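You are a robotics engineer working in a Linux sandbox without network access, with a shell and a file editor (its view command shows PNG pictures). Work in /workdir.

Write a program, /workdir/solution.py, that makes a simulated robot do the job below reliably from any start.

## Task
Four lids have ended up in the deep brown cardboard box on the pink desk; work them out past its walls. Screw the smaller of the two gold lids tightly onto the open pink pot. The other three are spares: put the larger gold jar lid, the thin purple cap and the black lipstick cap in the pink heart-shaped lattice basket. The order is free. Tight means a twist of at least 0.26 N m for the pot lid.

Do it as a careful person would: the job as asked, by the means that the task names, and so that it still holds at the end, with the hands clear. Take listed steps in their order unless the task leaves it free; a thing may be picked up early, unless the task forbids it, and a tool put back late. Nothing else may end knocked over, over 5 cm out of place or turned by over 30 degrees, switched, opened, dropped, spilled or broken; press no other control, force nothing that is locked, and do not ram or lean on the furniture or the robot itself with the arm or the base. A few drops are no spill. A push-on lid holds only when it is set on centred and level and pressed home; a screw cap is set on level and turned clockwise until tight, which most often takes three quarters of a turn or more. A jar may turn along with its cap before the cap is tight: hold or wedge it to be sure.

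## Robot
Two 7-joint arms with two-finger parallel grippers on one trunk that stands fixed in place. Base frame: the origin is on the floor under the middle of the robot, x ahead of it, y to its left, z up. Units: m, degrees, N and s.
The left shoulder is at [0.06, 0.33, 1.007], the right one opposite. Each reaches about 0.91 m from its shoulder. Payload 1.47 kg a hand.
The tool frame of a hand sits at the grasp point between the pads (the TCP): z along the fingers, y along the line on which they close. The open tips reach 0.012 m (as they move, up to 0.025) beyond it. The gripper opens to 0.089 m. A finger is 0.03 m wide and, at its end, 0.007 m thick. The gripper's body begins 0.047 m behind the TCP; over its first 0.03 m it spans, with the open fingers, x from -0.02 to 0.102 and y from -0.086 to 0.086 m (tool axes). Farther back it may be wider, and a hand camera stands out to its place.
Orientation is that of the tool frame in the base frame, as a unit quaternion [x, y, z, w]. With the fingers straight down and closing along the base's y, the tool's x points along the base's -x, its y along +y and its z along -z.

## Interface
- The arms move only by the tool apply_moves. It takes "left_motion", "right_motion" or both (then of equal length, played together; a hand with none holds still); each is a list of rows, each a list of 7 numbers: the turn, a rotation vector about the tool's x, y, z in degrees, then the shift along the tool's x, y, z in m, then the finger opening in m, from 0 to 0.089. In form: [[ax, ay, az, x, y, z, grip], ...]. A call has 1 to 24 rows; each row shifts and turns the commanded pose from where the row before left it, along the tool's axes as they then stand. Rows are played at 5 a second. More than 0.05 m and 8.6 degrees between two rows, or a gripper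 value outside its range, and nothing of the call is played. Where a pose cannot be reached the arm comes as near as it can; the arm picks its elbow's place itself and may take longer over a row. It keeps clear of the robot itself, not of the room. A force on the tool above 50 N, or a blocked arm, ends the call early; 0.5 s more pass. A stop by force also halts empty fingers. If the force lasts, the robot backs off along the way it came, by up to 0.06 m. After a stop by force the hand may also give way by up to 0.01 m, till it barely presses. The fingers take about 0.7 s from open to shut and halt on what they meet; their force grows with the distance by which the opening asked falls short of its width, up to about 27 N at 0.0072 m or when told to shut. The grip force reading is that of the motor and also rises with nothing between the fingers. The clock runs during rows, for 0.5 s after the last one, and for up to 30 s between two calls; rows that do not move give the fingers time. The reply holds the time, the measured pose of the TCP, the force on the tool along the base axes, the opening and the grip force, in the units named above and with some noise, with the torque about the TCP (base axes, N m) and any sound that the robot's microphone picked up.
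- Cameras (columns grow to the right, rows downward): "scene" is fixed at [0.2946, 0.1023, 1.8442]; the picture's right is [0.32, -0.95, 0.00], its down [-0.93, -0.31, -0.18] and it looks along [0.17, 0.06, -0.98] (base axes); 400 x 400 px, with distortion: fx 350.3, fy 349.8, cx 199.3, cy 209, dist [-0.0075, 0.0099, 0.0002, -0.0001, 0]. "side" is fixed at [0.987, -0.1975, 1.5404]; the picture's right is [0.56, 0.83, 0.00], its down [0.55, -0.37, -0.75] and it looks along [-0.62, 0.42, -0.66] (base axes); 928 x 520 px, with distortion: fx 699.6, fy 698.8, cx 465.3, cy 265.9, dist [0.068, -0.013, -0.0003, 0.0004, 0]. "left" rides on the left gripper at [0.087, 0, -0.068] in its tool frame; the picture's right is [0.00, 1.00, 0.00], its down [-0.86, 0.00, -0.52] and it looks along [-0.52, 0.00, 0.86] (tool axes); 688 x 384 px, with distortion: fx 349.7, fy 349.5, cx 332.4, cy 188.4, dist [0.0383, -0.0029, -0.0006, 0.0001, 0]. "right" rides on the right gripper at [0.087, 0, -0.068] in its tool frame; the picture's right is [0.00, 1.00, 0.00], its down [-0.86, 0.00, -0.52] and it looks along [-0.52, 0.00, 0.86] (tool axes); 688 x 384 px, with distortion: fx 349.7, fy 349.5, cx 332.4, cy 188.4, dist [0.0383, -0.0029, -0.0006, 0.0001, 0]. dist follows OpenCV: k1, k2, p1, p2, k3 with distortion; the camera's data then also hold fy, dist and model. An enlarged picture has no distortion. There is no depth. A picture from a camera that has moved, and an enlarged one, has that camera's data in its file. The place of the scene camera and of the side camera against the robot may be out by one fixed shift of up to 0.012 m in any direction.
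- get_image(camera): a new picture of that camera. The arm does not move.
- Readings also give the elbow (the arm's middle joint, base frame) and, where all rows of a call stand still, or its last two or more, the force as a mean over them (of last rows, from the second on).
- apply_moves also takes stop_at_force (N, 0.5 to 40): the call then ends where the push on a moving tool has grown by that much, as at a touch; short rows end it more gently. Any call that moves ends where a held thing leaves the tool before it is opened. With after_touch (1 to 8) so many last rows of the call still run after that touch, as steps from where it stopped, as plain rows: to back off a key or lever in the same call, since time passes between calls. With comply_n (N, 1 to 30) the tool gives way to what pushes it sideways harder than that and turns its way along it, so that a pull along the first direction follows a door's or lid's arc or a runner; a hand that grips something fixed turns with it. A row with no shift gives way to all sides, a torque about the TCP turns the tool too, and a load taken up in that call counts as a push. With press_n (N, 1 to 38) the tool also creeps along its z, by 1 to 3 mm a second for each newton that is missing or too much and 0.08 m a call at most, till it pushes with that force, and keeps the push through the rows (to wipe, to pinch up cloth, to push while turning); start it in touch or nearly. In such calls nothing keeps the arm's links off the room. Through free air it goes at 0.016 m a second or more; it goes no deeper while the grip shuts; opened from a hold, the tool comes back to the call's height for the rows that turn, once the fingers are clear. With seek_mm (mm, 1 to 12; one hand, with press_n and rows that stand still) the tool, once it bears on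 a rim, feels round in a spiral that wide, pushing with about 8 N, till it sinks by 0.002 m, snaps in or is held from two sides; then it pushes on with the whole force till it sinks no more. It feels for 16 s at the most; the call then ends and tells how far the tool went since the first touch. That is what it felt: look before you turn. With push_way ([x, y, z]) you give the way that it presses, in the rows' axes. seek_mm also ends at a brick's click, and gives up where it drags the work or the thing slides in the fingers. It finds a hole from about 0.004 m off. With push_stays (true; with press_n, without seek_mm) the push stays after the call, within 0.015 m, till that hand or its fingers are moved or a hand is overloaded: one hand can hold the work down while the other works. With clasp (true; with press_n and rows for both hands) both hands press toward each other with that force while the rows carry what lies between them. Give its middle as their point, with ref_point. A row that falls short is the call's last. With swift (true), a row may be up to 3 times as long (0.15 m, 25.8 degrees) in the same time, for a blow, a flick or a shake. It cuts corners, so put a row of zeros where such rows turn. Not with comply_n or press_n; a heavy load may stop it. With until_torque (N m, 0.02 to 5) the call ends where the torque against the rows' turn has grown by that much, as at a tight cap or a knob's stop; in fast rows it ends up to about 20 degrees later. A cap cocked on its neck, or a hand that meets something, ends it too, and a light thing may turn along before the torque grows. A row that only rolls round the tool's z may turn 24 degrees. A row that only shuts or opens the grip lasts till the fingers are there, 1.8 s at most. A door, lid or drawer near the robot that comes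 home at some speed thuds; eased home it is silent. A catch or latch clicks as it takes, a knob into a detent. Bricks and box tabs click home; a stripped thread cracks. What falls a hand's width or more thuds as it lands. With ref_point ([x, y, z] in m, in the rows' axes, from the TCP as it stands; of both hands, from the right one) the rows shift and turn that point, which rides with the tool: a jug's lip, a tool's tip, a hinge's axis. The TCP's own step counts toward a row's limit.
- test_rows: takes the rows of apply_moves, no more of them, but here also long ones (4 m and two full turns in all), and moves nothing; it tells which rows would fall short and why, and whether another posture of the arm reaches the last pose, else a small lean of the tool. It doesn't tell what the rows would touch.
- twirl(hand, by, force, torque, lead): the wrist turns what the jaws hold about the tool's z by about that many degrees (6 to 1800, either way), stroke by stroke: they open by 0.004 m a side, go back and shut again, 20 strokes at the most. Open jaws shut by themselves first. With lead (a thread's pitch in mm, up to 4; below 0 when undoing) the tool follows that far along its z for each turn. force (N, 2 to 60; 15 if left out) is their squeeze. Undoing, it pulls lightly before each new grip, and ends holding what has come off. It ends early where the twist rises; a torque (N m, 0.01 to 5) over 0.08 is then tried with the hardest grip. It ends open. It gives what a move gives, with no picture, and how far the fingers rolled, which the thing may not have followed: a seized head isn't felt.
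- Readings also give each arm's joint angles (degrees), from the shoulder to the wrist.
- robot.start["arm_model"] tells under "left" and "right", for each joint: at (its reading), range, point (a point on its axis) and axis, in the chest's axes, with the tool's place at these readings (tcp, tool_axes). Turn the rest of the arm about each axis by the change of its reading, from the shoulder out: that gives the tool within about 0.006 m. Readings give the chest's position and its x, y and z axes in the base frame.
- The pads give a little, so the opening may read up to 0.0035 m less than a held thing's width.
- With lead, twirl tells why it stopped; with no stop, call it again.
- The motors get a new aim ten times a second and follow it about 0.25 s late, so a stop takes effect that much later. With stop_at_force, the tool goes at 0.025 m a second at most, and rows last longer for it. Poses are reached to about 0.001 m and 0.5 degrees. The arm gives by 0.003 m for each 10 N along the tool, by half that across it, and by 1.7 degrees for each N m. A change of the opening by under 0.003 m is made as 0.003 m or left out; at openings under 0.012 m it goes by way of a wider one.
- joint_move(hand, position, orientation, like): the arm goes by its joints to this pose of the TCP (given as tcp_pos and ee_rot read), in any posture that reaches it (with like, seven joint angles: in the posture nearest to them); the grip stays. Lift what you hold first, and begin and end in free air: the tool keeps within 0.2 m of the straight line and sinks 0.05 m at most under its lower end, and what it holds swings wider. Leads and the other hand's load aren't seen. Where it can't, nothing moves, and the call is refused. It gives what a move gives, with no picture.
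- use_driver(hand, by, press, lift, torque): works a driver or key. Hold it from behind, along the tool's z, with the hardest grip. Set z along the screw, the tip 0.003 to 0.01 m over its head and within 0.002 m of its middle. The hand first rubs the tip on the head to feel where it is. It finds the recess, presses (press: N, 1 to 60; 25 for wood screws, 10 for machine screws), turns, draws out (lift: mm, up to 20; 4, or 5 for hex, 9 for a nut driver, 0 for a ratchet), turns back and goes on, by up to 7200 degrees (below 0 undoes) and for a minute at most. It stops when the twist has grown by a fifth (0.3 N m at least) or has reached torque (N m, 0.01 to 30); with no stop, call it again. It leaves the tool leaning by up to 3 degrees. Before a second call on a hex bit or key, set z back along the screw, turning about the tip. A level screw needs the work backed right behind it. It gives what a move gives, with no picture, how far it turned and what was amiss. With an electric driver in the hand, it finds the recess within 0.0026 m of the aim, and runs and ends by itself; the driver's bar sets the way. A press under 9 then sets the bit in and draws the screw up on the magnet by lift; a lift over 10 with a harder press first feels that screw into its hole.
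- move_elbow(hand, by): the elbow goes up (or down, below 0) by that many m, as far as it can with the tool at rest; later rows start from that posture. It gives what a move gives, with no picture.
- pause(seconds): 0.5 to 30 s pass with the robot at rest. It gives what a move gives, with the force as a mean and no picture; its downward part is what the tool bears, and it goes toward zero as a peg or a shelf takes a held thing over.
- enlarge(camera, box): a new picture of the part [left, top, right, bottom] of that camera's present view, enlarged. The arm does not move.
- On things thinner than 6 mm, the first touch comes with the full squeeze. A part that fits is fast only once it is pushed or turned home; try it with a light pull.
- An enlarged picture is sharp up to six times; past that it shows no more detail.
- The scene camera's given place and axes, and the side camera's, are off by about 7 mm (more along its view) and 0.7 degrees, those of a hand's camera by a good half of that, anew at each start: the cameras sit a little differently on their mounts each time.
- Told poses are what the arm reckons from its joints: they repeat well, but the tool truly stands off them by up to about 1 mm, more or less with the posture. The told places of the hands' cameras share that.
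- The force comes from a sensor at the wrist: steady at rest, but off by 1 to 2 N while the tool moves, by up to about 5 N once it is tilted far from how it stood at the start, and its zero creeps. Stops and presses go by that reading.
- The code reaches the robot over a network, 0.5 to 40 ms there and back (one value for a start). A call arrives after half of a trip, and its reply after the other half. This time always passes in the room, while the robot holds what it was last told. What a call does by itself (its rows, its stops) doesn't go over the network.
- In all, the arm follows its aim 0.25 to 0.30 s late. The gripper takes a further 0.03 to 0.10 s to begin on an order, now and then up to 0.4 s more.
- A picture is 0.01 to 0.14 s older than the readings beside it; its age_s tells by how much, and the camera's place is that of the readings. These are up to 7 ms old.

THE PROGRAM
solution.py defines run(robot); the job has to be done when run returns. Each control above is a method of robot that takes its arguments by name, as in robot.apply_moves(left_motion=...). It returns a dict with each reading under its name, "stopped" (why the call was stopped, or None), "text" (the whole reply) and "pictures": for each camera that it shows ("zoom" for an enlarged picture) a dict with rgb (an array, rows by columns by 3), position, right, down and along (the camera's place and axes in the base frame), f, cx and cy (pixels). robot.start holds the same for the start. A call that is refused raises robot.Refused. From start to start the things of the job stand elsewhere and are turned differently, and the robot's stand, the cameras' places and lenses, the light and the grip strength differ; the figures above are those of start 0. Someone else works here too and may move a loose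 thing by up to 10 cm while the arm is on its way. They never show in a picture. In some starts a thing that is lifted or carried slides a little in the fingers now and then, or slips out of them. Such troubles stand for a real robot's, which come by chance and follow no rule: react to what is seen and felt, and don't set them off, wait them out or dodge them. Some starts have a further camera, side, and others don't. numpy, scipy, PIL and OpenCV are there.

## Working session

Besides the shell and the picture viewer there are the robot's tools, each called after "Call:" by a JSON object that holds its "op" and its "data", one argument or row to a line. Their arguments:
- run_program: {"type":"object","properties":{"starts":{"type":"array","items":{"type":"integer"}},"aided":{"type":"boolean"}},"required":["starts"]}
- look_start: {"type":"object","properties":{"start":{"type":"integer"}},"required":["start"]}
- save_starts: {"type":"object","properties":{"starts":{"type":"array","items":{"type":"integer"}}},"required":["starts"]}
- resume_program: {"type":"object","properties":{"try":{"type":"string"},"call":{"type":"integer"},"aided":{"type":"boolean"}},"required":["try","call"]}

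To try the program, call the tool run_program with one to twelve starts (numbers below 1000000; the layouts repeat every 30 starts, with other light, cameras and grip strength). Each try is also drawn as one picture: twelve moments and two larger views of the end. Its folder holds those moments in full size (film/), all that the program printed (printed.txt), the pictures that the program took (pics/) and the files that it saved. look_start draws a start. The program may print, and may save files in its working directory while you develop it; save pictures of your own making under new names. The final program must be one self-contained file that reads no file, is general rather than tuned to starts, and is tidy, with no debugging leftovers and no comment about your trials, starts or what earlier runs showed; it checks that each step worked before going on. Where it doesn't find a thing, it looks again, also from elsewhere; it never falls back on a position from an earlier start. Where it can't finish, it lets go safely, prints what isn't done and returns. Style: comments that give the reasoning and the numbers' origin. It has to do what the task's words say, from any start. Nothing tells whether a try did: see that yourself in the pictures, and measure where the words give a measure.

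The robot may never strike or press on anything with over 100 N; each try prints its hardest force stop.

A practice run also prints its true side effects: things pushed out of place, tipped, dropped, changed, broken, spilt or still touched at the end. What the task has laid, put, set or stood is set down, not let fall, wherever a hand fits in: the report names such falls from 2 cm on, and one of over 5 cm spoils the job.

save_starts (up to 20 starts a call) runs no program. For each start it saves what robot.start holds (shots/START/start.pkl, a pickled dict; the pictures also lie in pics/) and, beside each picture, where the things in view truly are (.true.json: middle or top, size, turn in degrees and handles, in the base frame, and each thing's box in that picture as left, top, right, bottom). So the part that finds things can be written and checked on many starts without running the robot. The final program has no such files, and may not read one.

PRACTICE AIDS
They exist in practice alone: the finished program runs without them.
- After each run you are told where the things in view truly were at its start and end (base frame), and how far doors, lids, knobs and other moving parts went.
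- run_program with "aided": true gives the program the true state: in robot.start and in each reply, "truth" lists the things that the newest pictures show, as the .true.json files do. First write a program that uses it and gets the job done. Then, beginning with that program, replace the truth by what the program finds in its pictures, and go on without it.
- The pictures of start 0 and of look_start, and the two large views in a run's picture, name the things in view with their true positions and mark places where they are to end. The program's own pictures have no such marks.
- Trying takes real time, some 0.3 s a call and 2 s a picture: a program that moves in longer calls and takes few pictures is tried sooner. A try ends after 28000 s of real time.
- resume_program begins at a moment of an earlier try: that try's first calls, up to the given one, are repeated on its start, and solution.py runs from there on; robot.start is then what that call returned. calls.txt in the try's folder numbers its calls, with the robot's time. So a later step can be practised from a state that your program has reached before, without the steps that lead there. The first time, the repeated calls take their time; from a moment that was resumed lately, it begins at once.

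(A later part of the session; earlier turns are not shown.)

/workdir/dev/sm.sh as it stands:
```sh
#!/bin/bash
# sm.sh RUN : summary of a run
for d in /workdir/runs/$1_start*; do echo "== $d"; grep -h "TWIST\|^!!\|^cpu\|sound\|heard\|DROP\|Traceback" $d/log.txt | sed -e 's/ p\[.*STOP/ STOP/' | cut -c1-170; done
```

Call:
{"op": "run_program", "data": {
  "starts": [11,15,7,2],
  "aided": true
}}

```text
start 11: the program ran to its end; ended at 400 s after 236 calls; force stops 0; side effects: none; picture: runs/026_start11/film.png
truly, at the start (base frame, m): rose balm pot middle [0.35, 0.038, 0.797], turned 158.0 degrees; jar lid middle [0.545, 0.07, 0.786], turned -90.0 degrees; lattice basket top [0.613, 0.387, 0.779], turned -90.0 degrees; lipstick cap middle [0.485, 0.02, 0.8], turned -90.0 degrees; marker cap middle [0.475, 0.08, 0.808], turned -90.0 degrees; finger ring middle [0.429, 0.251, 0.798], turned -79.0 degrees; gold hair clip middle [0.345, 0.232, 0.78], turned -2.0 degrees; finger ring middle [0.427, 0.282, 0.798], turned -84.0 degrees; finger ring middle [0.472, 0.257, 0.798], turned -82.0 degrees; finger ring middle [0.427, 0.313, 0.798], turned -93.0 degrees; finger ring middle [0.468, 0.284, 0.798], turned -81.0 degrees; finger ring middle [0.469, 0.314, 0.798], turned -80.0 degrees; finger ring middle [0.427, 0.344, 0.798], turned -94.0 degrees; open mailing box middle [0.52, 0.02, 0.82], turned -90.0 degrees; ring tray middle [0.446, 0.329, 0.791], turned -87.0 degrees; finger ring middle [0.464, 0.347, 0.798], turned -79.0 degrees
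truly, at the end (base frame, m): rose balm pot middle [0.354, 0.038, 0.797], turned 148.0 degrees; jar lid middle [0.545, 0.07, 0.786], turned -90.0 degrees; lattice basket top [0.613, 0.387, 0.779], turned -90.0 degrees; lipstick cap middle [0.485, 0.02, 0.8], turned -90.0 degrees; marker cap middle [0.475, 0.08, 0.808], turned -90.0 degrees; pot lid middle [0.354, 0.038, 0.817], turned 39.0 degrees; open mailing box middle [0.52, 0.02, 0.82], turned -90.0 degrees; gold hair clip middle [0.345, 0.232, 0.78], turned -2.0 degrees; finger ring middle [0.429, 0.251, 0.798], turned -79.0 degrees; finger ring middle [0.472, 0.257, 0.798], turned -82.0 degrees; finger ring middle [0.427, 0.282, 0.798], turned -84.0 degrees; pink desk upper left drawer middle [0.481, -0.049, 0.671], slid to 0.0 (shut 0.0, open 0.22); finger ring middle [0.468, 0.284, 0.798], turned -81.0 degrees; finger ring middle [0.427, 0.313, 0.798], turned -93.0 degrees; finger ring middle [0.469, 0.314, 0.798], turned -80.0 degrees; ring tray middle [0.446, 0.329, 0.791], turned -87.0 degrees
truly, parts that move: card terminal ok key slides from 0 (shut) to 3 (open) mm: -0 at the start, -0 to -0 on the way, -0 at the end; calculator seven key slides from 0 (shut) to 3 (open) mm: -0 at the start, -0 to -0 on the way, -0 at the end; calculator clear key slides from 0 (shut) to 3 (open) mm: -0 at the start, -0 to -0 on the way, -0 at the end; calculator one key slides from 0 (shut) to 3 (open) mm: -0 at the start, -0 to -0 on the way, -0 at the end; calculator four key slides from 0 (shut) to 3 (open) mm: -0 at the start, -0 to -0 on the way, -0 at the end; calculator zero key slides from 0 (shut) to 3 (open) mm: -0 at the start, -0 to -0 on the way, -0 at the end; calculator two key slides from 0 (shut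) to 3 (open) mm: -0 at the start, -0 to -0 on the way, -0 at the end; calculator five key slides from 0 (shut) to 3 (open) mm: -0 at the start, -0 to -0 on the way, -0 at the end
pot: the right arm cannot take up the planned pose
pot: the right arm cannot take up the planned pose
pot: the right arm cannot take up the planned pose
pot: the right arm cannot take up the planned pose

start 15: the program ran to its end; ended at 248 s after 154 calls; force stops 0; side effects: none; picture: runs/026_start15/film.png
truly, at the start (base frame, m): rose balm pot middle [0.404, 0.113, 0.797], turned 123.0 degrees; jar lid middle [0.595, 0.02, 0.786], turned -90.0 degrees; lattice basket top [0.663, 0.337, 0.779], turned -90.0 degrees; lipstick cap middle [0.535, -0.03, 0.8], turned -90.0 degrees; marker cap middle [0.525, 0.03, 0.808], turned -90.0 degrees; finger ring middle [0.477, 0.263, 0.798], turned -93.0 degrees; finger ring middle [0.477, 0.232, 0.798], turned -84.0 degrees; finger ring middle [0.477, 0.294, 0.798], turned -94.0 degrees; finger ring middle [0.479, 0.201, 0.798], turned -79.0 degrees; finger ring middle [0.475, 0.321, 0.798], turned -78.0 degrees; finger ring middle [0.471, 0.352, 0.798], turned -88.0 degrees; gold hair clip middle [0.395, 0.182, 0.78], turned -2.0 degrees; finger ring middle [0.514, 0.297, 0.798], turned -79.0 degrees; finger ring middle [0.519, 0.264, 0.798], turned -80.0 degrees; finger ring middle [0.518, 0.234, 0.798], turned -81.0 degrees; finger ring middle [0.512, 0.322, 0.798], turned -92.0 degrees
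truly, at the end (base frame, m): rose balm pot middle [0.406, 0.111, 0.797], turned 124.0 degrees; jar lid middle [0.595, 0.02, 0.786], turned -90.0 degrees; lattice basket top [0.663, 0.337, 0.779], turned -90.0 degrees; lipstick cap middle [0.535, -0.03, 0.8], turned -90.0 degrees; marker cap middle [0.525, 0.03, 0.808], turned -90.0 degrees; pot lid middle [0.406, 0.111, 0.817], turned 77.0 degrees; gold hair clip middle [0.395, 0.182, 0.78], turned -2.0 degrees; finger ring middle [0.479, 0.201, 0.798], turned -79.0 degrees; finger ring middle [0.477, 0.232, 0.798], turned -84.0 degrees; finger ring middle [0.522, 0.207, 0.798], turned -82.0 degrees; finger ring middle [0.518, 0.234, 0.798], turned -81.0 degrees; finger ring middle [0.477, 0.263, 0.798], turned -93.0 degrees; open mailing box middle [0.57, -0.03, 0.82], turned -90.0 degrees; finger ring middle [0.519, 0.264, 0.798], turned -80.0 degrees; finger ring middle [0.477, 0.294, 0.798], turned -94.0 degrees; ring tray middle [0.496, 0.279, 0.791], turned -87.0 degrees
truly, parts that move: card terminal ok key slides from 0 (shut) to 3 (open) mm: -0 at the start, -0 to -0 on the way, -0 at the end; calculator seven key slides from 0 (shut) to 3 (open) mm: -0 at the start, -0 to -0 on the way, -0 at the end; calculator four key slides from 0 (shut) to 3 (open) mm: -0 at the start, -0 to -0 on the way, -0 at the end; calculator one key slides from 0 (shut) to 3 (open) mm: -0 at the start, -0 to -0 on the way, -0 at the end; calculator clear key slides from 0 (shut) to 3 (open) mm: -0 at the start, -0 to -0 on the way, -0 at the end; calculator zero key slides from 0 (shut) to 3 (open) mm: -0 at the start, -0 to -0 on the way, -0 at the end; calculator two key slides from 0 (shut) to 3 (open) mm: -0 at the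 start, -0 to -0 on the way, -0 at the end; calculator five key slides from 0 (shut) to 3 (open) mm: -0 at the start, -0 to -0 on the way, -0 at the end

start 7: the program ran to its end; ended at 529 s after 301 calls; force stops 0; side effects: none; picture: runs/026_start7/film.png
truly, at the start (base frame, m): rose balm pot middle [0.41, 0.152, 0.797], turned -96.0 degrees; jar lid middle [0.595, 0.07, 0.786], turned -90.0 degrees; lattice basket top [0.663, 0.387, 0.779], turned -90.0 degrees; lipstick cap middle [0.535, 0.02, 0.8], turned -90.0 degrees; marker cap middle [0.525, 0.08, 0.808], turned -90.0 degrees; open mailing box middle [0.57, 0.02, 0.82], turned -90.0 degrees; pot lid middle [0.6, -0.04, 0.786], turned -90.0 degrees; gold hair clip middle [0.395, 0.232, 0.78], turned -2.0 degrees; finger ring middle [0.479, 0.251, 0.798], turned -79.0 degrees; finger ring middle [0.477, 0.282, 0.798], turned -84.0 degrees; finger ring middle [0.477, 0.313, 0.798], turned -93.0 degrees; finger ring middle [0.477, 0.344, 0.798], turned -94.0 degrees
truly, at the end (base frame, m): rose balm pot middle [0.442, 0.078, 0.797], turned -98.0 degrees; jar lid middle [0.662, 0.406, 0.786], turned 60.0 degrees; lattice basket top [0.661, 0.388, 0.779], turned -90.0 degrees; lipstick cap middle [0.679, 0.41, 0.804], turned -5.0 degrees; marker cap middle [0.659, 0.356, 0.808], turned 33.0 degrees; finger ring middle [0.477, 0.344, 0.798], turned -94.0 degrees; finger ring middle [0.477, 0.313, 0.798], turned -93.0 degrees; finger ring middle [0.475, 0.371, 0.798], turned -78.0 degrees; finger ring middle [0.477, 0.282, 0.798], turned -84.0 degrees; finger ring middle [0.471, 0.402, 0.798], turned -88.0 degrees; finger ring middle [0.479, 0.251, 0.798], turned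 -79.0 degrees; gold hair clip middle [0.395, 0.233, 0.78], turned -1.0 degrees; finger ring middle [0.514, 0.347, 0.798], turned -79.0 degrees; finger ring middle [0.512, 0.372, 0.798], turned -92.0 degrees; finger ring middle [0.519, 0.314, 0.798], turned -80.0 degrees; finger ring middle [0.518, 0.284, 0.798], turned -81.0 degrees
truly, parts that move: card terminal ok key slides from 0 (shut) to 3 (open) mm: -0 at the start, -0 to -0 on the way, -0 at the end; calculator seven key slides from 0 (shut) to 3 (open) mm: -0 at the start, -0 to -0 on the way, -0 at the end; calculator clear key slides from 0 (shut) to 3 (open) mm: -0 at the start, -0 to -0 on the way, -0 at the end; calculator one key slides from 0 (shut) to 3 (open) mm: -0 at the start, -0 to -0 on the way, -0 at the end; calculator four key slides from 0 (shut) to 3 (open) mm: -0 at the start, -0 to -0 on the way, -0 at the end; calculator zero key slides from 0 (shut) to 3 (open) mm: -0 at the start, -0 to -0 on the way, -0 at the end; calculator two key slides from 0 (shut) to 3 (open) mm: -0 at the start, -0 to -0 on the way, -0 at the end; calculator five key slides from 0 (shut) to 3 (open) mm: -0 at the start, -0 to -0 on the way, -0 at the end
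put the purple cap in the basket: the purple cap slipped out of the fingers
put the purple cap in the basket: the purple cap slipped out of the fingers
put the lipstick cap in the basket: the lipstick cap slipped out of the fingers
put the lipstick cap in the basket: the lipstick cap slipped out of the fingers

start 2: the program ran to its end; ended at 410 s after 240 calls; force stops 0; side effects: none; picture: runs/026_start2/film.png
truly, at the start (base frame, m): rose balm pot middle [0.407, -0.121, 0.797], turned -46.0 degrees; jar lid middle [0.595, 0.02, 0.786], turned -90.0 degrees; lattice basket top [0.663, 0.337, 0.779], turned -90.0 degrees; lipstick cap middle [0.535, -0.03, 0.8], turned -90.0 degrees; marker cap middle [0.525, 0.03, 0.808], turned -90.0 degrees; gold hair clip middle [0.395, 0.182, 0.78], turned -2.0 degrees; finger ring middle [0.479, 0.202, 0.798], turned -79.0 degrees; finger ring middle [0.477, 0.232, 0.798], turned -84.0 degrees; open mailing box middle [0.57, -0.03, 0.82], turned -90.0 degrees; finger ring middle [0.477, 0.263, 0.798], turned -93.0 degrees; finger ring middle [0.477, 0.294, 0.798], turned -94.0 degrees; finger ring middle [0.522, 0.207, 0.798], turned -82.0 degrees; finger ring middle [0.518, 0.234, 0.798], turned -81.0 degrees; finger ring middle [0.475, 0.321, 0.798], turned -78.0 degrees; pot lid middle [0.6, -0.09, 0.786], turned -90.0 degrees; finger ring middle [0.519, 0.264, 0.798], turned -80.0 degrees
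truly, at the end (base frame, m): rose balm pot middle [0.408, -0.12, 0.797], turned -57.0 degrees; jar lid middle [0.658, 0.355, 0.786], turned 57.0 degrees; lattice basket top [0.66, 0.338, 0.779], turned -89.0 degrees; lipstick cap middle [0.674, 0.301, 0.8], turned 99.0 degrees; marker cap middle [0.651, 0.304, 0.808], turned 75.0 degrees; finger ring middle [0.471, 0.352, 0.798], turned -88.0 degrees; finger ring middle [0.475, 0.321, 0.798], turned -78.0 degrees; finger ring middle [0.477, 0.294, 0.798], turned -94.0 degrees; finger ring middle [0.477, 0.263, 0.798], turned -93.0 degrees; finger ring middle [0.477, 0.232, 0.798], turned -84.0 degrees; finger ring middle [0.512, 0.322, 0.798], turned -92.0 degrees; finger ring middle [0.513, 0.355, 0.798], turned -86.0 degrees; finger ring middle [0.513, 0.297, 0.798], turned -79.0 degrees; pot lid middle [0.408, -0.12, 0.817], turned 40.0 degrees; finger ring middle [0.479, 0.202, 0.798], turned -79.0 degrees; finger ring middle [0.519, 0.264, 0.798], turned -80.0 degrees
truly, parts that move: card terminal ok key slides from 0 (shut) to 3 (open) mm: -0 at the start, -0 to -0 on the way, -0 at the end; calculator seven key slides from 0 (shut) to 3 (open) mm: -0 at the start, -0 to -0 on the way, -0 at the end; calculator clear key slides from 0 (shut) to 3 (open) mm: -0 at the start, -0 to -0 on the way, -0 at the end; calculator one key slides from 0 (shut) to 3 (open) mm: -0 at the start, -0 to -0 on the way, -0 at the end; calculator four key slides from 0 (shut) to 3 (open) mm: -0 at the start, -0 to -0 on the way, -0 at the end; calculator zero key slides from 0 (shut) to 3 (open) mm: -0 at the start, -0 to -0 on the way, -0 at the end; calculator two key slides from 0 (shut) to 3 (open) mm: -0 at the start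, -0 to -0 on the way, -0 at the end; calculator five key slides from 0 (shut) to 3 (open) mm: -0 at the start, -0 to -0 on the way, -0 at the end
```

```bash
cd /workdir/dev; ./sm.sh 026 2>&1 | cut -c1-200; grep -n -B12 -A3 '!!' ../runs/026_start11/log.txt | cut -c1-250 | head -90
```

```text
== /workdir/runs/026_start11
!! pot: the right arm cannot take up the planned pose
!! pot: the right arm cannot take up the planned pose
!! pot: the right arm cannot take up the planned pose
!! pot: the right arm cannot take up the planned pose
cpu 46
== /workdir/runs/026_start15
   TWIST 0.422
cpu 30
== /workdir/runs/026_start2
   TWIST 0.406
cpu 49
== /workdir/runs/026_start7
> DROP purple cap 4 23
  #109 t173.8 apply l n13  p[0.5554, 0.1451, 0.9661] a[222.  -0.   0.] F[0.8, -0.3, 0.1] T[0.04, 0.12, 0.0] w0.0 g21.0 J7 59.2 e[0.16 0.28 1.28] H[-18.5   8.6 118.8]/0/0 
!! put the purple cap in the basket: the purple cap slipped out of the fingers
> DROP purple cap 3 13
  #129 t208.9 apply l n12  p[0.5779, 0.1882, 0.9696] a[293.   0.   0.] F[0.5, 0.3, 0.0] T[-0.05, 0.08, -0.01] w0.0 g21.2 J7 125.1 e[0.17 0.28 1.28] H[-26.2 -28.6 125.8]/0
!! put the purple cap in the basket: the purple cap slipped out of the fingers
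> DROP lipstick cap 2 26
  #167 t279.8 apply l n11  p[0.5537, 0.0618, 0.9464] a[194.   0.   0.] F[0.4, 0.0, -0.2] T[-0.02, 0.08, -0.02] w0.0 g22.9 J7 41.0 e[0.18 0.26 1.27] H[-14.2  14.2 114.8]/0
!! put the lipstick cap in the basket: the lipstick cap slipped out of the fingers
> DROP lipstick cap 14 24
  #181 t306.0 apply l n23  p[0.6363, 0.2552, 0.9848] a[305.  -1.   3.] F[0.8, 0.0, 0.1] T[-0.02, 0.12, -0.02] w0.0 g22.8 J7 127.4 e[0.2  0.28 1.27] H[  75.1 -182.5  155.4
!! put the lipstick cap in the basket: the lipstick cap slipped out of the fingers
cpu 82
283-  #149 t263.6 apply l n24  p[0.3523, 0.0363, 1.005] a[246.   0.  -0.] F[0.1, -0.7, 0.1] T[0.1, 0.03, 0.0] w0.0888 g0.0 J7 102.2 e[0.02 0.3  1.3 ]   
284-  #150 t264.9 apply l n4  p[0.3518, 0.0363, 0.9149] a[246.   0.  -0.] F[-0.1, -0.7, 0.2] T[0.11, -0.01, 0.0] w0.0888 g0.1 J7 104.9 e[0.05 0.29 1.3 ]   
285-  #151 image left
286-   see pot lid [  0.3517   0.0375   0.8187 170.3753   0.    ] score 0.99 ERR [0.7 1.5 1.7] tilt 0 yaw 39.0
287-> grip_lid  left 
288-  #152 t266.3 apply l n3  p[0.3518, 0.0362, 0.9149] a[246.   0.  -0.] F[0.0, -0.6, 0.1] T[0.09, 0.01, 0.0] w0.074 g0.1 J7 104.9 e[0.05 0.29 1.3 ]   
289-  #153 t270.0 apply l n5 {'stop_at_force': 3.0} p[0.3518, 0.0381, 0.8455] a[247.   0.   0.] F[-0.4, -0.5, 0.3] T[0.08, -0.05, 0.0] w0.074 g0.1 J7 112.5 e[0.1  0.29 1.3 ]   
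290-  #154 t272.3 apply l n9 {'stop_at_force': 3.0} p[0.3522, 0.0374, 0.8327] a[246.  -0.  -0.] F[-0.2, -0.5, 0.4] T[0.08, -0.01, 0.0] w0.074 g0.1 J7 113.7 e[0.11 0.29 1.3 ]   
291-> take  left pot lid 
292-  #155 t273.6 apply l n3  p[0.352, 0.0375, 0.8328] a[246.  -0.   0.] F[-0.1, -0.4, 0.3] T[0.04, -0.03, 0.0] w0.06 g27.2 J7 113.0 e[0.11 0.29 1.3 ]   
293-  #156 t274.9 apply r n3  p[0.3398, -0.3295, 1.1973] a[180.  -0.   0.] F[0.2, -0.1, -0.5] T[0.02, 0.03, 0.0] w0.0728 g0.0 J7 17.9 e[-0.03 -0.43  1.27]   
294-  #157 test right row 3, 4 (row 3: the arm would meet the robot's body; short by 0.118 m and 0.0 degrees; another posture of the arm reaches the last pose)
295:!! pot: the right arm cannot take up the planned pose
296-> make_safe 
297-> put_back  left
298-  #158 t276.3 apply l n4  p[0.3518, 0.0368, 0.863] a[246.  -0.   0.] F[0.2, -0.4, -1.6] T[0.06, 0.04, -0.01] w0.06 g27.5 J7 108.8 e[0.08 0.29 1.3 ] H[-1.  -0.5  0.9]/0/0  
--
318-  #173 t301.5 apply l n13  p[0.3505, 0.0349, 0.9153] a[239.   0.   0.] F[0.3, -0.4, -0.1] T[0.05, 0.06, -0.01] w0.0888 g0.1 J7 98.7 e[0.05 0.29 1.3 ]   
319-  #174 image left
320-   see pot lid [  0.3517   0.0381   0.8187 -63.0826   0.    ] score 0.99 ERR [0.7 1.1 1.7] tilt 0 yaw 39.0
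321-> grip_lid  left 
322-  #175 t302.8 apply l n3  p[0.3504, 0.0347, 0.9153] a[239.   0.   0.] F[0.2, -0.3, -0.1] T[0.04, 0.04, -0.01] w0.074 g0.1 J7 98.7 e[0.05 0.29 1.3 ]   
323-  #176 t306.6 apply l n5 {'stop_at_force': 3.0} p[0.3519, 0.038, 0.8455] a[239.  -0.  -0.] F[0.3, -0.6, 0.3] T[0.09, 0.05, -0.01] w0.074 g0.1 J7 104.3 e[0.1  0.29 1.3 ]   
324-  #177 t308.9 apply l n9 {'stop_at_force': 3.0} p[0.3521, 0.038, 0.8329] a[239.   0.   0.] F[0.1, -0.8, 0.1] T[0.14, 0.03, 0.0] w0.074 g0.0 J7 106.3 e[0.11 0.29 1.3 ]   
325-> take  left pot lid 
326-  #178 t310.4 apply l n3  p[0.3522, 0.038, 0.8332] a[239.   0.   0.] F[0.0, -0.9, 0.3] T[0.13, 0.01, 0.0] w0.0608 g27.9 J7 106.2 e[0.11 0.29 1.3 ]   
327-  #179 t311.8 apply r n3  p[0.3402, -0.3291, 1.1983] a[180.   0.   0.] F[-0.2, 0.0, -0.7] T[0.02, -0.02, 0.0] w0.0728 g0.0 J7 25.7 e[-0.01 -0.47  1.26]   
328-  #180 t312.9 move_ r n0 {'by': 0.15} p[0.3405, -0.3289, 1.1982] a[180.   0.   0.] F[-0.2, 0.1, -0.8] T[0.0, -0.02, -0.01] w0.0728 g0.0 J7 13.7 e[-0.04 -0.41  1.28]   
329-  #181 test right row 2 (row 2: the arm would meet the robot's body; short by 0.033 m and 10.0 degrees; another posture of the arm reaches the last pose)
330:!! pot: the right arm cannot take up the planned pose
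331-> make_safe 
332-> put_back  left
333-  #182 t314.2 apply l n4  p[0.3514, 0.0379, 0.863] a[239.   0.   0.] F[0.3, -0.8, -1.4] T[0.12, 0.06, -0.01] w0.0608 g27.6 J7 102.1 e[0.08 0.29 1.3 ] H[-0.8  0.1  1.5]/0/0  
--
353-  #197 t339.8 apply l n13  p[0.35, 0.0336, 0.9163] a[239.  -0.   0.] F[0.1, -0.7, 0.4] T[0.1, 0.02, 0.0] w0.0888 g0.2 J7 98.2 e[0.05 0.29 1.3 ]   
354-  #198 image left
355-   see pot lid [ 0.3529  0.0383  0.8187 11.1173  0.    ] score 0.99 ERR [0.9 1.3 1.7] tilt 0 yaw 39.0
356-> grip_lid  left 
357-  #199 t341.2 apply l n3  p[0.3505, 0.0338, 0.9165] a[239.  -0.   0.] F[0.3, -0.5, 0.4] T[0.09, 0.06, -0.01] w0.0736 g0.1 J7 98.2 e[0.05 0.29 1.3 ]   
358-  #200 t345.0 apply l n5 {'stop_at_force': 3.0} p[0.3531, 0.0386, 0.8445] a[239.  -0.   0.] F[0.3, -0.5, 0.1] T[0.08, 0.05, -0.01] w0.0736 g0.0 J7 104.6 e[0.1  0.29 1.3 ]   
359-  #201 t347.1 apply l n8 {'stop_at_force': 3.0} p[0.3534, 0.0377, 0.8333] a[239.   0.  -0.] F[0.0, -0.5, 0.4] T[0.08, 0.0, 0.0] w0.0736 g0.0 J7 107.2 e[0.11 0.29 1.3 ]   
360-> take  left pot lid 
361-  #202 t348.6 apply l n3  p[0.3535, 0.0376, 0.8335] a[239.   0.  -0.] F[0.5, -0.7, 0.3] T[0.11, 0.06, 0.0] w0.0608 g27.9 J7 107.3 e[0.11 0.29 1.3 ]   
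362-  #203 t350.0 apply r n3  p[0.3391, -0.3303, 1.1977] a[180.   0.   0.] F[-0.4, -0.1, -0.9] T[0.02, -0.06, 0.0] w0.0728 g0.1 J7 26.1 e[-0.01 -0.47  1.26]   
363-  #204 t351.1 move_ r n0 {'by': 0.15} p[0.3393, -0.33, 1.1975] a[180.   0.   0.] F[-0.2, 0.2, -1.0] T[-0.02, -0.03, 0.0] w0.0728 g0.1 J7 15.9 e[-0.03 -0.42  1.28]   
364-  #205 test right row 2, 3, 4 (row 2: the arm would meet the robot's body; short by 0.017 m and 5.0 degrees; another posture of the arm reaches the last pose)
365:!! pot: the right arm cannot take up the planned pose
366-> make_safe 
367-> put_back  left
368-  #206 t352.4 apply l n4  p[0.353, 0.0376, 0.8636] a[239.   0.  -0.] F[-0.2, -0.5, -1.3] T[0.09, -0.03, 0.0] w0.0608 g28.0 J7 102.5 e[0.08 0.29 1.3 ] H[-1.2 -0.5  0.8]/0/0  
--
388-  #221 t378.0 apply l n13  p[0.3536, 0.0351, 0.9138] a[240.   0.   0.] F[0.4, -0.4, 0.3] T[0.07, 0.07, -0.01] w0.0888 g0.1 J7 98.8 e[0.05 0.29 1.3 ]   
389-  #222 image left
390-   see pot lid [   0.3539    0.0379    0.8187 -105.198     0.    ] score 0.99 ERR [-0.1  1.9  1.7] tilt 0 yaw 39.0
391-> grip_lid  left 
392-  #223 t379.4 apply l n3  p[0.3537, 0.0352, 0.9138] a[240.   0.   0.] F[0.5, -0.5, 0.2] T[0.09, 0.08, -0.01] w0.0736 g0.1 J7 98.8 e[0.05 0.29 1.3 ]   
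393-  #224 t383.0 apply l n5 {'stop_at_force': 3.0} p[0.3545, 0.0383, 0.8453] a[240.   0.   0.] F[0.2, -0.9, 0.4] T[0.14, 0.04, 0.0] w0.0736 g0.0 J7 105.0 e[0.1  0.29 1.3 ]   
394-  #225 t385.4 apply l n9 {'stop_at_force': 3.0} p[0.3538, 0.0378, 0.8329] a[240.  -0.  -0.] F[0.4, -0.7, 0.7] T[0.1, 0.07, 0.0] w0.0736 g0.1 J7 106.9 e[0.11 0.29 1.3 ]   
395-> take  left pot lid 
396-  #226 t386.7 apply l n3  p[0.3538, 0.0378, 0.8334] a[240.  -0.  -0.] F[0.6, -0.7, 0.2] T[0.11, 0.09, 0.0] w0.0608 g28.0 J7 106.8 e[0.11 0.29 1.3 ]   
397-  #227 t388.0 apply r n3  p[0.3409, -0.3298, 1.1983] a[180.  -0.   0.] F[-0.4, 0.0, -0.8] T[0.01, -0.05, 0.0] w0.0728 g0.1 J7 25.7 e[-0.01 -0.47  1.26]   
398-  #228 t389.2 move_ r n0 {'by': 0.15} p[0.3412, -0.3297, 1.1982] a[180.  -0.   0.] F[-0.3, 0.1, -0.8] T[0.0, -0.05, 0.0] w0.0728 g0.0 J7 13.9 e[-0.04 -0.41  1.28]   
399-  #229 test right row 2, 3, 4 (row 2: the arm would meet the robot's body; short by 0.016 m and 5.0 degrees; another posture of the arm reaches the last pose)
400:!! pot: the right arm cannot take up the planned pose
401-> make_safe 
402-> put_back  left
403-  #230 t390.5 apply l n4  p[0.3535, 0.037, 0.8633] a[240.  -0.  -0.] F[0.4, -1.2, -0.4] T[0.19, 0.07, 0.0] w0.0608 g27.8 J7 102.9 e[0.09 0.29 1.3 ] H[-1.2  0.1  1.6]/0/0  
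```

```bash
cd /workdir/dev; grep -n 'see pot \|^> \(seat\|close\|locate.*pot\|run_down\|stow\)\|!!' ../runs/026_start7/log.txt | cut -c1-200 | awk 'NR%1==0' | tail -50
```

```text
110:   see pot None score 0.00 
111:   see pot [0.4093 0.1516 0.7969 0.     0.    ] score 0.73 ERR [-0.7 -0.4 -0.1] tilt 0 yaw -96.0
112:   see pot [0.5325 0.0328 0.8009 0.     0.    ] score 0.30 ERR [ 122.5 -119.2    3.9] tilt 0 yaw -96.0
113:   see pot [0.4095 0.1528 0.7969 0.     0.    ] score 0.56 ERR [-0.5  0.8 -0.1] tilt 0 yaw -96.0
114:   see pot None score 0.00 
115:   see pot [ 0.8358 -0.0436  0.7969  0.      0.    ] score 0.34 ERR [ 425.8 -195.6   -0.1] tilt 0 yaw -96.0
116:   see pot [ 0.6092 -0.0552  0.8009  0.      0.    ] score 0.49 ERR [ 199.2 -207.2    3.9] tilt 0 yaw -96.0
117:   see pot [0.4117 0.1531 0.7969 0.     0.    ] score 0.59 ERR [ 1.7  1.1 -0.1] tilt 0 yaw -96.0
118:   see pot [0.5201 0.0265 0.8009 0.     0.    ] score 0.35 ERR [ 110.1 -125.5    3.9] tilt 0 yaw -96.0
119:   see pot [0.4087 0.1532 0.7969 0.     0.    ] score 0.66 ERR [-1.3  1.2 -0.1] tilt 0 yaw -96.0
120:   see pot None score 0.00 
121:   see pot [ 0.8884 -0.1791  0.7969  0.      0.    ] score 0.42 ERR [ 478.4 -331.1   -0.1] tilt 0 yaw -96.0
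122:   see pot [0.5329 0.0151 0.8009 0.     0.    ] score 0.22 ERR [ 122.9 -136.9    3.9] tilt 0 yaw -96.0
123:   see pot [ 0.8431 -0.0578  0.7969  0.      0.    ] score 0.33 ERR [ 433.1 -209.8   -0.1] tilt 0 yaw -96.0
124:   see pot None score 0.00 
125:   see pot [ 0.4012 -0.0618  0.7969  0.      0.    ] score 0.30 ERR [  -8.8 -213.8   -0.1] tilt 0 yaw -96.0
127:> stow  jar lid
144:   see pot lid [ 0.5994 -0.0396  0.7859  0.      0.    ] score 0.93 ERR [-0.6  0.4 -0.1] tilt 0 yaw -90.0
170:   see pot lid [ 0.5997 -0.0398  0.7864  0.      0.    ] score 0.92 ERR [-0.3  0.2  0.4] tilt 0 yaw -90.0
203:> stow  purple cap
209:   see pot [0.4087 0.1521 0.7967 0.     0.    ] score 0.74 ERR [-1.3  0.1 -0.3] tilt 0 yaw -96.0
210:   see pot lid [ 0.5999 -0.0398  0.7857  0.      0.    ] score 0.89 ERR [-0.1  0.2 -0.3] tilt 0 yaw -90.0
229:!! put the purple cap in the basket: the purple cap slipped out of the fingers
232:> stow  purple cap
238:   see pot [0.4086 0.1515 0.7967 0.     0.    ] score 0.78 ERR [-1.4 -0.5 -0.3] tilt 0 yaw -96.0
254:   see pot [0.4088 0.1516 0.7967 0.     0.    ] score 0.78 ERR [-1.2 -0.4 -0.3] tilt 0 yaw -96.0
272:!! put the purple cap in the basket: the purple cap slipped out of the fingers
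275:> stow  purple cap
314:> stow  lipstick cap
320:   see pot lid [ 0.5997 -0.0397  0.7857  0.      0.    ] score 0.94 ERR [-0.3  0.3 -0.3] tilt 0 yaw -90.0
338:!! put the lipstick cap in the basket: the lipstick cap slipped out of the fingers
341:> stow  lipstick cap
347:   see pot lid [ 0.5998 -0.0397  0.7857  0.      0.    ] score 0.93 ERR [-0.2  0.3 -0.3] tilt 0 yaw -90.0
365:!! put the lipstick cap in the basket: the lipstick cap slipped out of the fingers
368:> stow  lipstick cap
416:   see pot [0.409  0.1516 0.7967 0.     0.    ] score 0.71 ERR [-1.  -0.4 -0.3] tilt 0 yaw -96.0
438:   see pot [0.4075 0.1486 0.7967 0.     0.    ] score 0.00 ERR [-34.5  70.6  -0.3] tilt 0 yaw -98.0
439:   see pot None score 0.00 
440:   see pot [0.4412 0.0769 0.7967 0.     0.    ] score 0.74 ERR [-0.8 -1.1 -0.3] tilt 0 yaw -98.0
490:> close_pot 
491:> locate  right pot lid
496:   see pot lid [ 0.6004 -0.0396  0.7863  0.      0.    ] score 0.94 ERR [0.4 0.4 0.3] tilt 0 yaw -90.0
505:   see pot lid [ 0.5999 -0.0406  0.7863  0.      0.    ] score 0.90 ERR [-0.1 -0.6  0.3] tilt 0 yaw -90.0
514:> locate  right pot lid
519:   see pot lid [ 0.5824 -0.0187  0.7862  0.      0.    ] score 0.93 ERR [0.4 1.3 0.2] tilt 0 yaw -90.0
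525:   see pot lid [ 0.5822 -0.0205  0.7862  0.      0.    ] score 0.87 ERR [ 0.2 -0.5  0.2] tilt 0 yaw -90.0
534:> seat_lid  right
539:   see pot [0.4424 0.0772 0.7979 0.     0.    ] score 0.74 ERR [ 0.4 -0.8  0.9] tilt 0 yaw -98.0
544:> locate  right pot lid
549:   see pot lid [0.4424 0.0784 0.8199 0.     0.    ] score 1.00 ERR [0.4 0.4 0.9] tilt 0 yaw -36.0
```

```bash
cd /workdir/dev; grep -h 'plan_tight' ../runs/026_start11/log.txt ../runs/025_start11/log.txt | cut -c1-260; echo; for d in ../runs/02[2-6]_start*; do n=$(grep -n 'plan_tight' $d/log.txt | tail -1 | cut -d: -f1); [ -n "$n" ] && { echo $d $(sed -n "${n}p" $d/log.txt | cut -c20-220); tail -n +$n $d/log.txt | grep -m1 -B1 'move_ r' | cut -c1-200| sed 's/F\[.*J7/J7/'; }; done; grep -A30 '> tighten' ../runs/025_start11/log.txt | grep ' r n\|test' | cut -c1-200; cat t_plan.py | head -40
```

```text
    plan_tightening [0.3519 0.0365 0.8332] [246.   0.   0.] room 0.0120 w0.0 [(array([0.3548, 0.0657, 0.8513]), array([264., -28.,  -3.])), (array([0.3484, 0.0357, 0.815 ]), array([258.,  62.,   0.]))]
    plan_tightening [0.3506 0.0352 0.8332] [239.   0.   0.] room 0.0120 w0.0 [(array([0.3581, 0.0616, 0.8513]), array([241., -27.,   7.])), (array([0.3497, 0.0321, 0.815 ]), array([254.,  62.,  -0.]))]
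    plan_tightening [0.3514 0.0348 0.8332] [239.   0.   0.] room 0.0120 w0.0 [(array([0.3587, 0.0612, 0.8513]), array([241., -27.,   7.])), (array([0.3505, 0.0317, 0.815 ]), array([254.,  62.,   0.]))]
    plan_tightening [0.3527 0.0344 0.8332] [240.   0.   0.] room 0.0120 w0.0 [(array([0.3599, 0.0609, 0.8513]), array([241., -27.,   7.])), (array([0.3518, 0.0313, 0.815 ]), array([255.,  62.,   0.]))]
    plan_tightening [0.3509 0.0391 0.8334] [256.   0.   0.] room 0.0120 w0.0 [(array([0.3559, 0.0645, 0.8515]), array([265., -28.,  -4.])), (array([0.3494, 0.0346, 0.8152]), array([258.,  62.,  -0.]))]

../runs/022_start10 [ 0.555 -0.1901 0.8334] [161. 0. 0.] room 0.0120 w0.0 [(array([ 0.5621, -0.2153, 0.8515]), array([156., -20., -20.])), (array([ 0.5506, -0.1869, 0.8152]), array([112., 62., 0.]))]
../runs/023_start0 [ 0.3982 -0.0856 0.8344] [243. 0. 0.] room 0.0120 w0.0 [(array([ 0.3998, -0.0589, 0.8525]), array([249., -27., 7.])), (array([ 0.3956, -0.0892, 0.8162]), array([262., 62., 0.]))]
  #229 t382.4 apply r n17  p[0.3768, -0.2212, 0.8864] a[262.  62.  -0.] J7 -142.6 e[ 0.06 -0.37  1.3 ]   
  #230 t383.2 move_ r n0 {'by': 0.15} p[0.3767, -0.2211, 0.8864] a[262.  62.  -0.] J7 -142.5 e[ 0.06 -0.37  1.3 ]   
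../runs/023_start4 [0.3641 0.0278 0.8339] [222. 0. 0.] room 0.0120 w0.0 [(array([0.3654, 0.0511, 0.852 ]), array([244., -28., 5.])), (array([0.3561, 0.0219, 0.8157]), array([252., 62., -0.]))]
  #201 t350.4 apply r n16  p[0.3148, -0.1057, 0.8858] a[252.  62.  -0.] J7 -142.5 e[-0.01 -0.41  1.28]   
  #202 t351.3 move_ r n0 {'by': 0.15} p[0.3148, -0.1055, 0.8862] a[252.  62.  -0.] J7 -142.4 e[-0.01 -0.41  1.28]   
../runs/023_start6 [ 0.4147 -0.1007 0.8336] [221. 0. 0.] room 0.0120 w0.0 [(array([ 0.412 , -0.0759, 0.8517]), array([249., -28., 2.])), (array([ 0.4035, -0.1053, 0.8154]), array([254., 62., -0.]))]
  #200 t341.8 apply r n3  p[0.3405, -0.3296, 1.1969] a[180.  -0.   0.] J7 50.0 e[ 0.1  -0.55  1.2 ]   
  #201 t343.5 move_ r n0 {'by': 0.15} p[0.3408, -0.3288, 1.1968] a[180.  -0.   0.] J7 11.8 e[-0.04 -0.4   1.28]   
../runs/023_start8 [ 0.4479 -0.0731 0.8339] [242. 0. 0.] room 0.0120 w0.0 [(array([ 0.4528, -0.0475, 0.852 ]), array([243., -28., 5.])), (array([ 0.4438, -0.0768, 0.8157]), array([253., 62., -0.]))]
  #201 t349.3 apply r n16  p[0.4066, -0.2046, 0.8852] a[253.  62.   0.] J7 -136.4 e[ 0.04 -0.46  1.27]   
  #202 t350.5 move_ r n0 {'by': 0.15} p[0.406, -0.2045, 0.8857] a[253.  62.   0.] J7 -141.7 e[ 0.05 -0.38  1.3 ]   
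../runs/024_start10 [ 0.5558 -0.1881 0.8336] [160. 0. 0.] room 0.0120 w0.0 [(array([ 0.5638, -0.2143, 0.8517]), array([156., -20., -20.])), (array([ 0.5524, -0.1859, 0.8154]), array([112., 62., 0.]))]
../runs/024_start13 [0.4216 0.105 0.834 ] [212. 0. 0.] room 0.0120 w0.0 [(array([0.4371, 0.1272, 0.8521]), array([218., -27., 6.])), (array([0.4176, 0.1035, 0.8158]), array([230., 62., -0.]))]
  #196 t342.9 apply r n15  p[0.3342, 0.0009, 0.8868] a[231.  62.  -0.] J7 -106.3 e[-0.15 -0.21  1.18]   
  #197 t344.5 move_ r n0 {'by': 0.15} p[0.3338, 0.0019, 0.887] a[231.  62.  -0.] J7 -158.8 e[-0.  -0.3  1.3]   
../runs/024_start20 [0.3701 0.0238 0.8337] [213. 0. 0.] room 0.0120 w0.0 [(array([0.3648, 0.05 , 0.8518]), array([243., -28., 5.])), (array([0.3556, 0.0207, 0.8155]), array([253., 62., 0.]))]
  #255 t408.3 apply r n16  p[0.3179, -0.1058, 0.8859] a[253.  62.   0.] J7 -140.6 e[-0.03 -0.36  1.29]   
  #256 t409.2 move_ r n0 {'by': 0.15} p[0.3176, -0.1057, 0.8862] a[253.  62.   0.] J7 -140.5 e[-0.03 -0.36  1.29]   
../runs/024_start3 [0.3687 0.03 0.834 ] [217. 0. 0.] room 0.0120 w0.0 [(array([0.3684, 0.0556, 0.8521]), array([239., -27., 6.])), (array([0.3584, 0.0266, 0.8158]), array([251., 62., -0.]))]
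  #358 t559.6 apply r n16  p[0.315, -0.0975, 0.8868] a[251.  62.  -0.] J7 -139.0 e[-0.05 -0.34  1.28]   
  #359 t560.5 move_ r n0 {'by': 0.15} p[0.3152, -0.0976, 0.8869] a[251.  62.  -0.] J7 -138.9 e[-0.05 -0.34  1.28]   
../runs/025_start11 [0.3509 0.0391 0.8334] [256. 0. 0.] room 0.0120 w0.0 [(array([0.3559, 0.0645, 0.8515]), array([265., -28., -4.])), (array([0.3494, 0.0346, 0.8152]), array([258., 62., -0.]))]
  #198 t352.9 apply r n17  p[0.3207, -0.0952, 0.8843] a[258.  62.  -0.] J7 -140.6 e[-0.02 -0.32  1.3 ]   
  #199 t353.8 move_ r n0 {'by': 0.15} p[0.321, -0.0954, 0.8845] a[258.  62.  -0.] J7 -140.5 e[-0.02 -0.32  1.3 ]   
../runs/026_start11 [0.3527 0.0344 0.8332] [240. 0. 0.] room 0.0120 w0.0 [(array([0.3599, 0.0609, 0.8513]), array([241., -27., 7.])), (array([0.3518, 0.0313, 0.815 ]), array([255., 62., 0.]))]
  #227 t388.0 apply r n3  p[0.3409, -0.3298, 1.1983] a[180.  -0.   0.] J7 25.7 e[-0.01 -0.47  1.26]   
  #228 t389.2 move_ r n0 {'by': 0.15} p[0.3412, -0.3297, 1.1982] a[180.  -0.   0.] J7 13.9 e[-0.04 -0.41  1.28]   
../runs/026_start15 [0.4052 0.1109 0.8338] [222. 0. 0.] room 0.0120 w0.0 [(array([0.4221, 0.1326, 0.8519]), array([224., -28., 4.])), (array([0.4032, 0.1084, 0.8156]), array([232., 62., -0.]))]
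  #96 t153.2 apply r n15  p[0.321, 0.0049, 0.8864] a[232.  62.  -0.] J7 13.9 e[ 0.08 -0.2   1.27]   
  #97 t154.3 move_ r n0 {'by': 0.15} p[0.3214, 0.0048, 0.8868] a[232.  62.  -0.] J7 6.3 e[ 0.11 -0.22  1.28]   
../runs/026_start2 [ 0.4078 -0.1204 0.8336] [233. 0. 0.] room 0.0120 w0.0 [(array([ 0.4108, -0.0942, 0.8517]), array([250., -27., 7.])), (array([ 0.4071, -0.1246, 0.8154]), array([263., 62., -0.]))]
  #200 t349.6 apply r n17  p[0.3918, -0.2562, 0.8855] a[263.  62.   0.] J7 -146.2 e[ 0.09 -0.35  1.3 ]   
  #201 t350.5 move_ r n0 {'by': 0.15} p[0.3918, -0.2562, 0.8859] a[263.  62.   0.] J7 -146.0 e[ 0.09 -0.35  1.3 ]   
  #187 t330.4 apply r n15  p[0.3387, -0.3311, 1.1969] a[180.   0.  -0.] F[-0.1, 0.1, -0.7] T[0.0, 0.0, -0.01] w0.0888 g0.1 J7 -15.7 e[-0.04 -0.24  1.27]   
  #196 t349.0 apply r n3  p[0.3385, -0.3308, 1.1968] a[180.   0.  -0.] F[-0.3, -0.1, -0.8] T[0.03, -0.04, -0.01] w0.0728 g0.1 J7 -15.6 e[-0.04 -0.24  1.27]   
  #198 t352.9 apply r n17  p[0.3207, -0.0952, 0.8843] a[258.  62.  -0.] F[-0.8, 0.7, -0.9] T[0.08, -0.09, -0.08] w0.0728 g0.0 J7 -140.6 e[-0.02 -0.32  1.3 ]   
  #199 t353.8 move_ r n0 {'by': 0.15} p[0.321, -0.0954, 0.8845] a[258.  62.  -0.] F[-0.5, 0.4, -0.6] T[0.06, -0.06, -0.05] w0.0728 g0.1 J7 -140.5 e[-0.02 -0.32  1.3 ]   
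  #203 t359.5 apply r n6  p[0.3417, -0.0005, 0.8334] a[258.  62.   0.] F[-0.6, 0.3, -0.7] T[0.09, -0.08, -0.06] w0.0728 g0.0 J7 -160.1 e[ 0.11 -0.3   1.3 ]   
  #204 t362.0 apply r n4 {'stop_at_force': 4.0} p[0.3493, 0.0347, 0.8156] a[258.  62.  -0.] F[-0.4, 0.2, -0.8] T[0.11, -0.07, -0.02] w0.0728 g0.0 J7 -165.2 e[ 0.15 -0.28  1.29]   
  #205 t363.5 apply r n3  p[0.3504, 0.0344, 0.8158] a[257.  62.  -0.] F[0.9, -1.8, -0.4] T[0.12, -0.07, -0.06] w0.0592 g27.6 J7 -165.3 e[ 0.15 -0.28  1.29]   
import sys,time;sys.path.insert(0,'/workdir/dev')
from data import *
S=src();np.set_printoptions(precision=3,suppress=True,linewidth=200)
class R: pass
def ang(rot):
    y=rot[:,1];yaw=S.bearing(y)-90;r=(S.turn(S.Z,yaw)@S.FINGERS_DOWN).T@rot
    return np.round([yaw%360,np.degrees(np.arctan2(r[0,2],r[0,0])),np.degrees(np.arcsin(np.clip(y[2],-1,1)))])
def desk(s):
    r=R();r.start=pickle.load(open(f'/workdir/shots/{s}/start.pkl','rb'));d=S.Desk(r);T=truth(s);d.level=.775
    for t,k in zip(d.things,('box','basket','pot','lid','jar','purple','black')): S.put(t,np.r_[T[k],0,0])
    d.box.centre[2]+=.045
    return d
if __name__=='__main__':
  for s in range(30):
    d=desk(s);L,Rr=d.arms;pot=d.pot
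    if not L.reaches(pot.centre+.12*S.Z): L,Rr=Rr,L
    t=time.time();p=S.plan_tightening(L,Rr,pot,S.at_height(pot.centre,pot.top+S.GRIP_HEIGHT),[d.box,d.basket])
    print(s,L.name[0],pot.centre[:2],ang(p.rot)[0],f'{p.room:.4f}',ang(p.way[0].rot),round(p.way[1].pos[0]-pot.centre[0],3),round(S.apart(p.way[1].pos-Rr.wrist_back*p.way[1].rot[:,2],Rr.shoulder),3),ang(p.way[1].rot)[0],round(time.time()-t,1))
```

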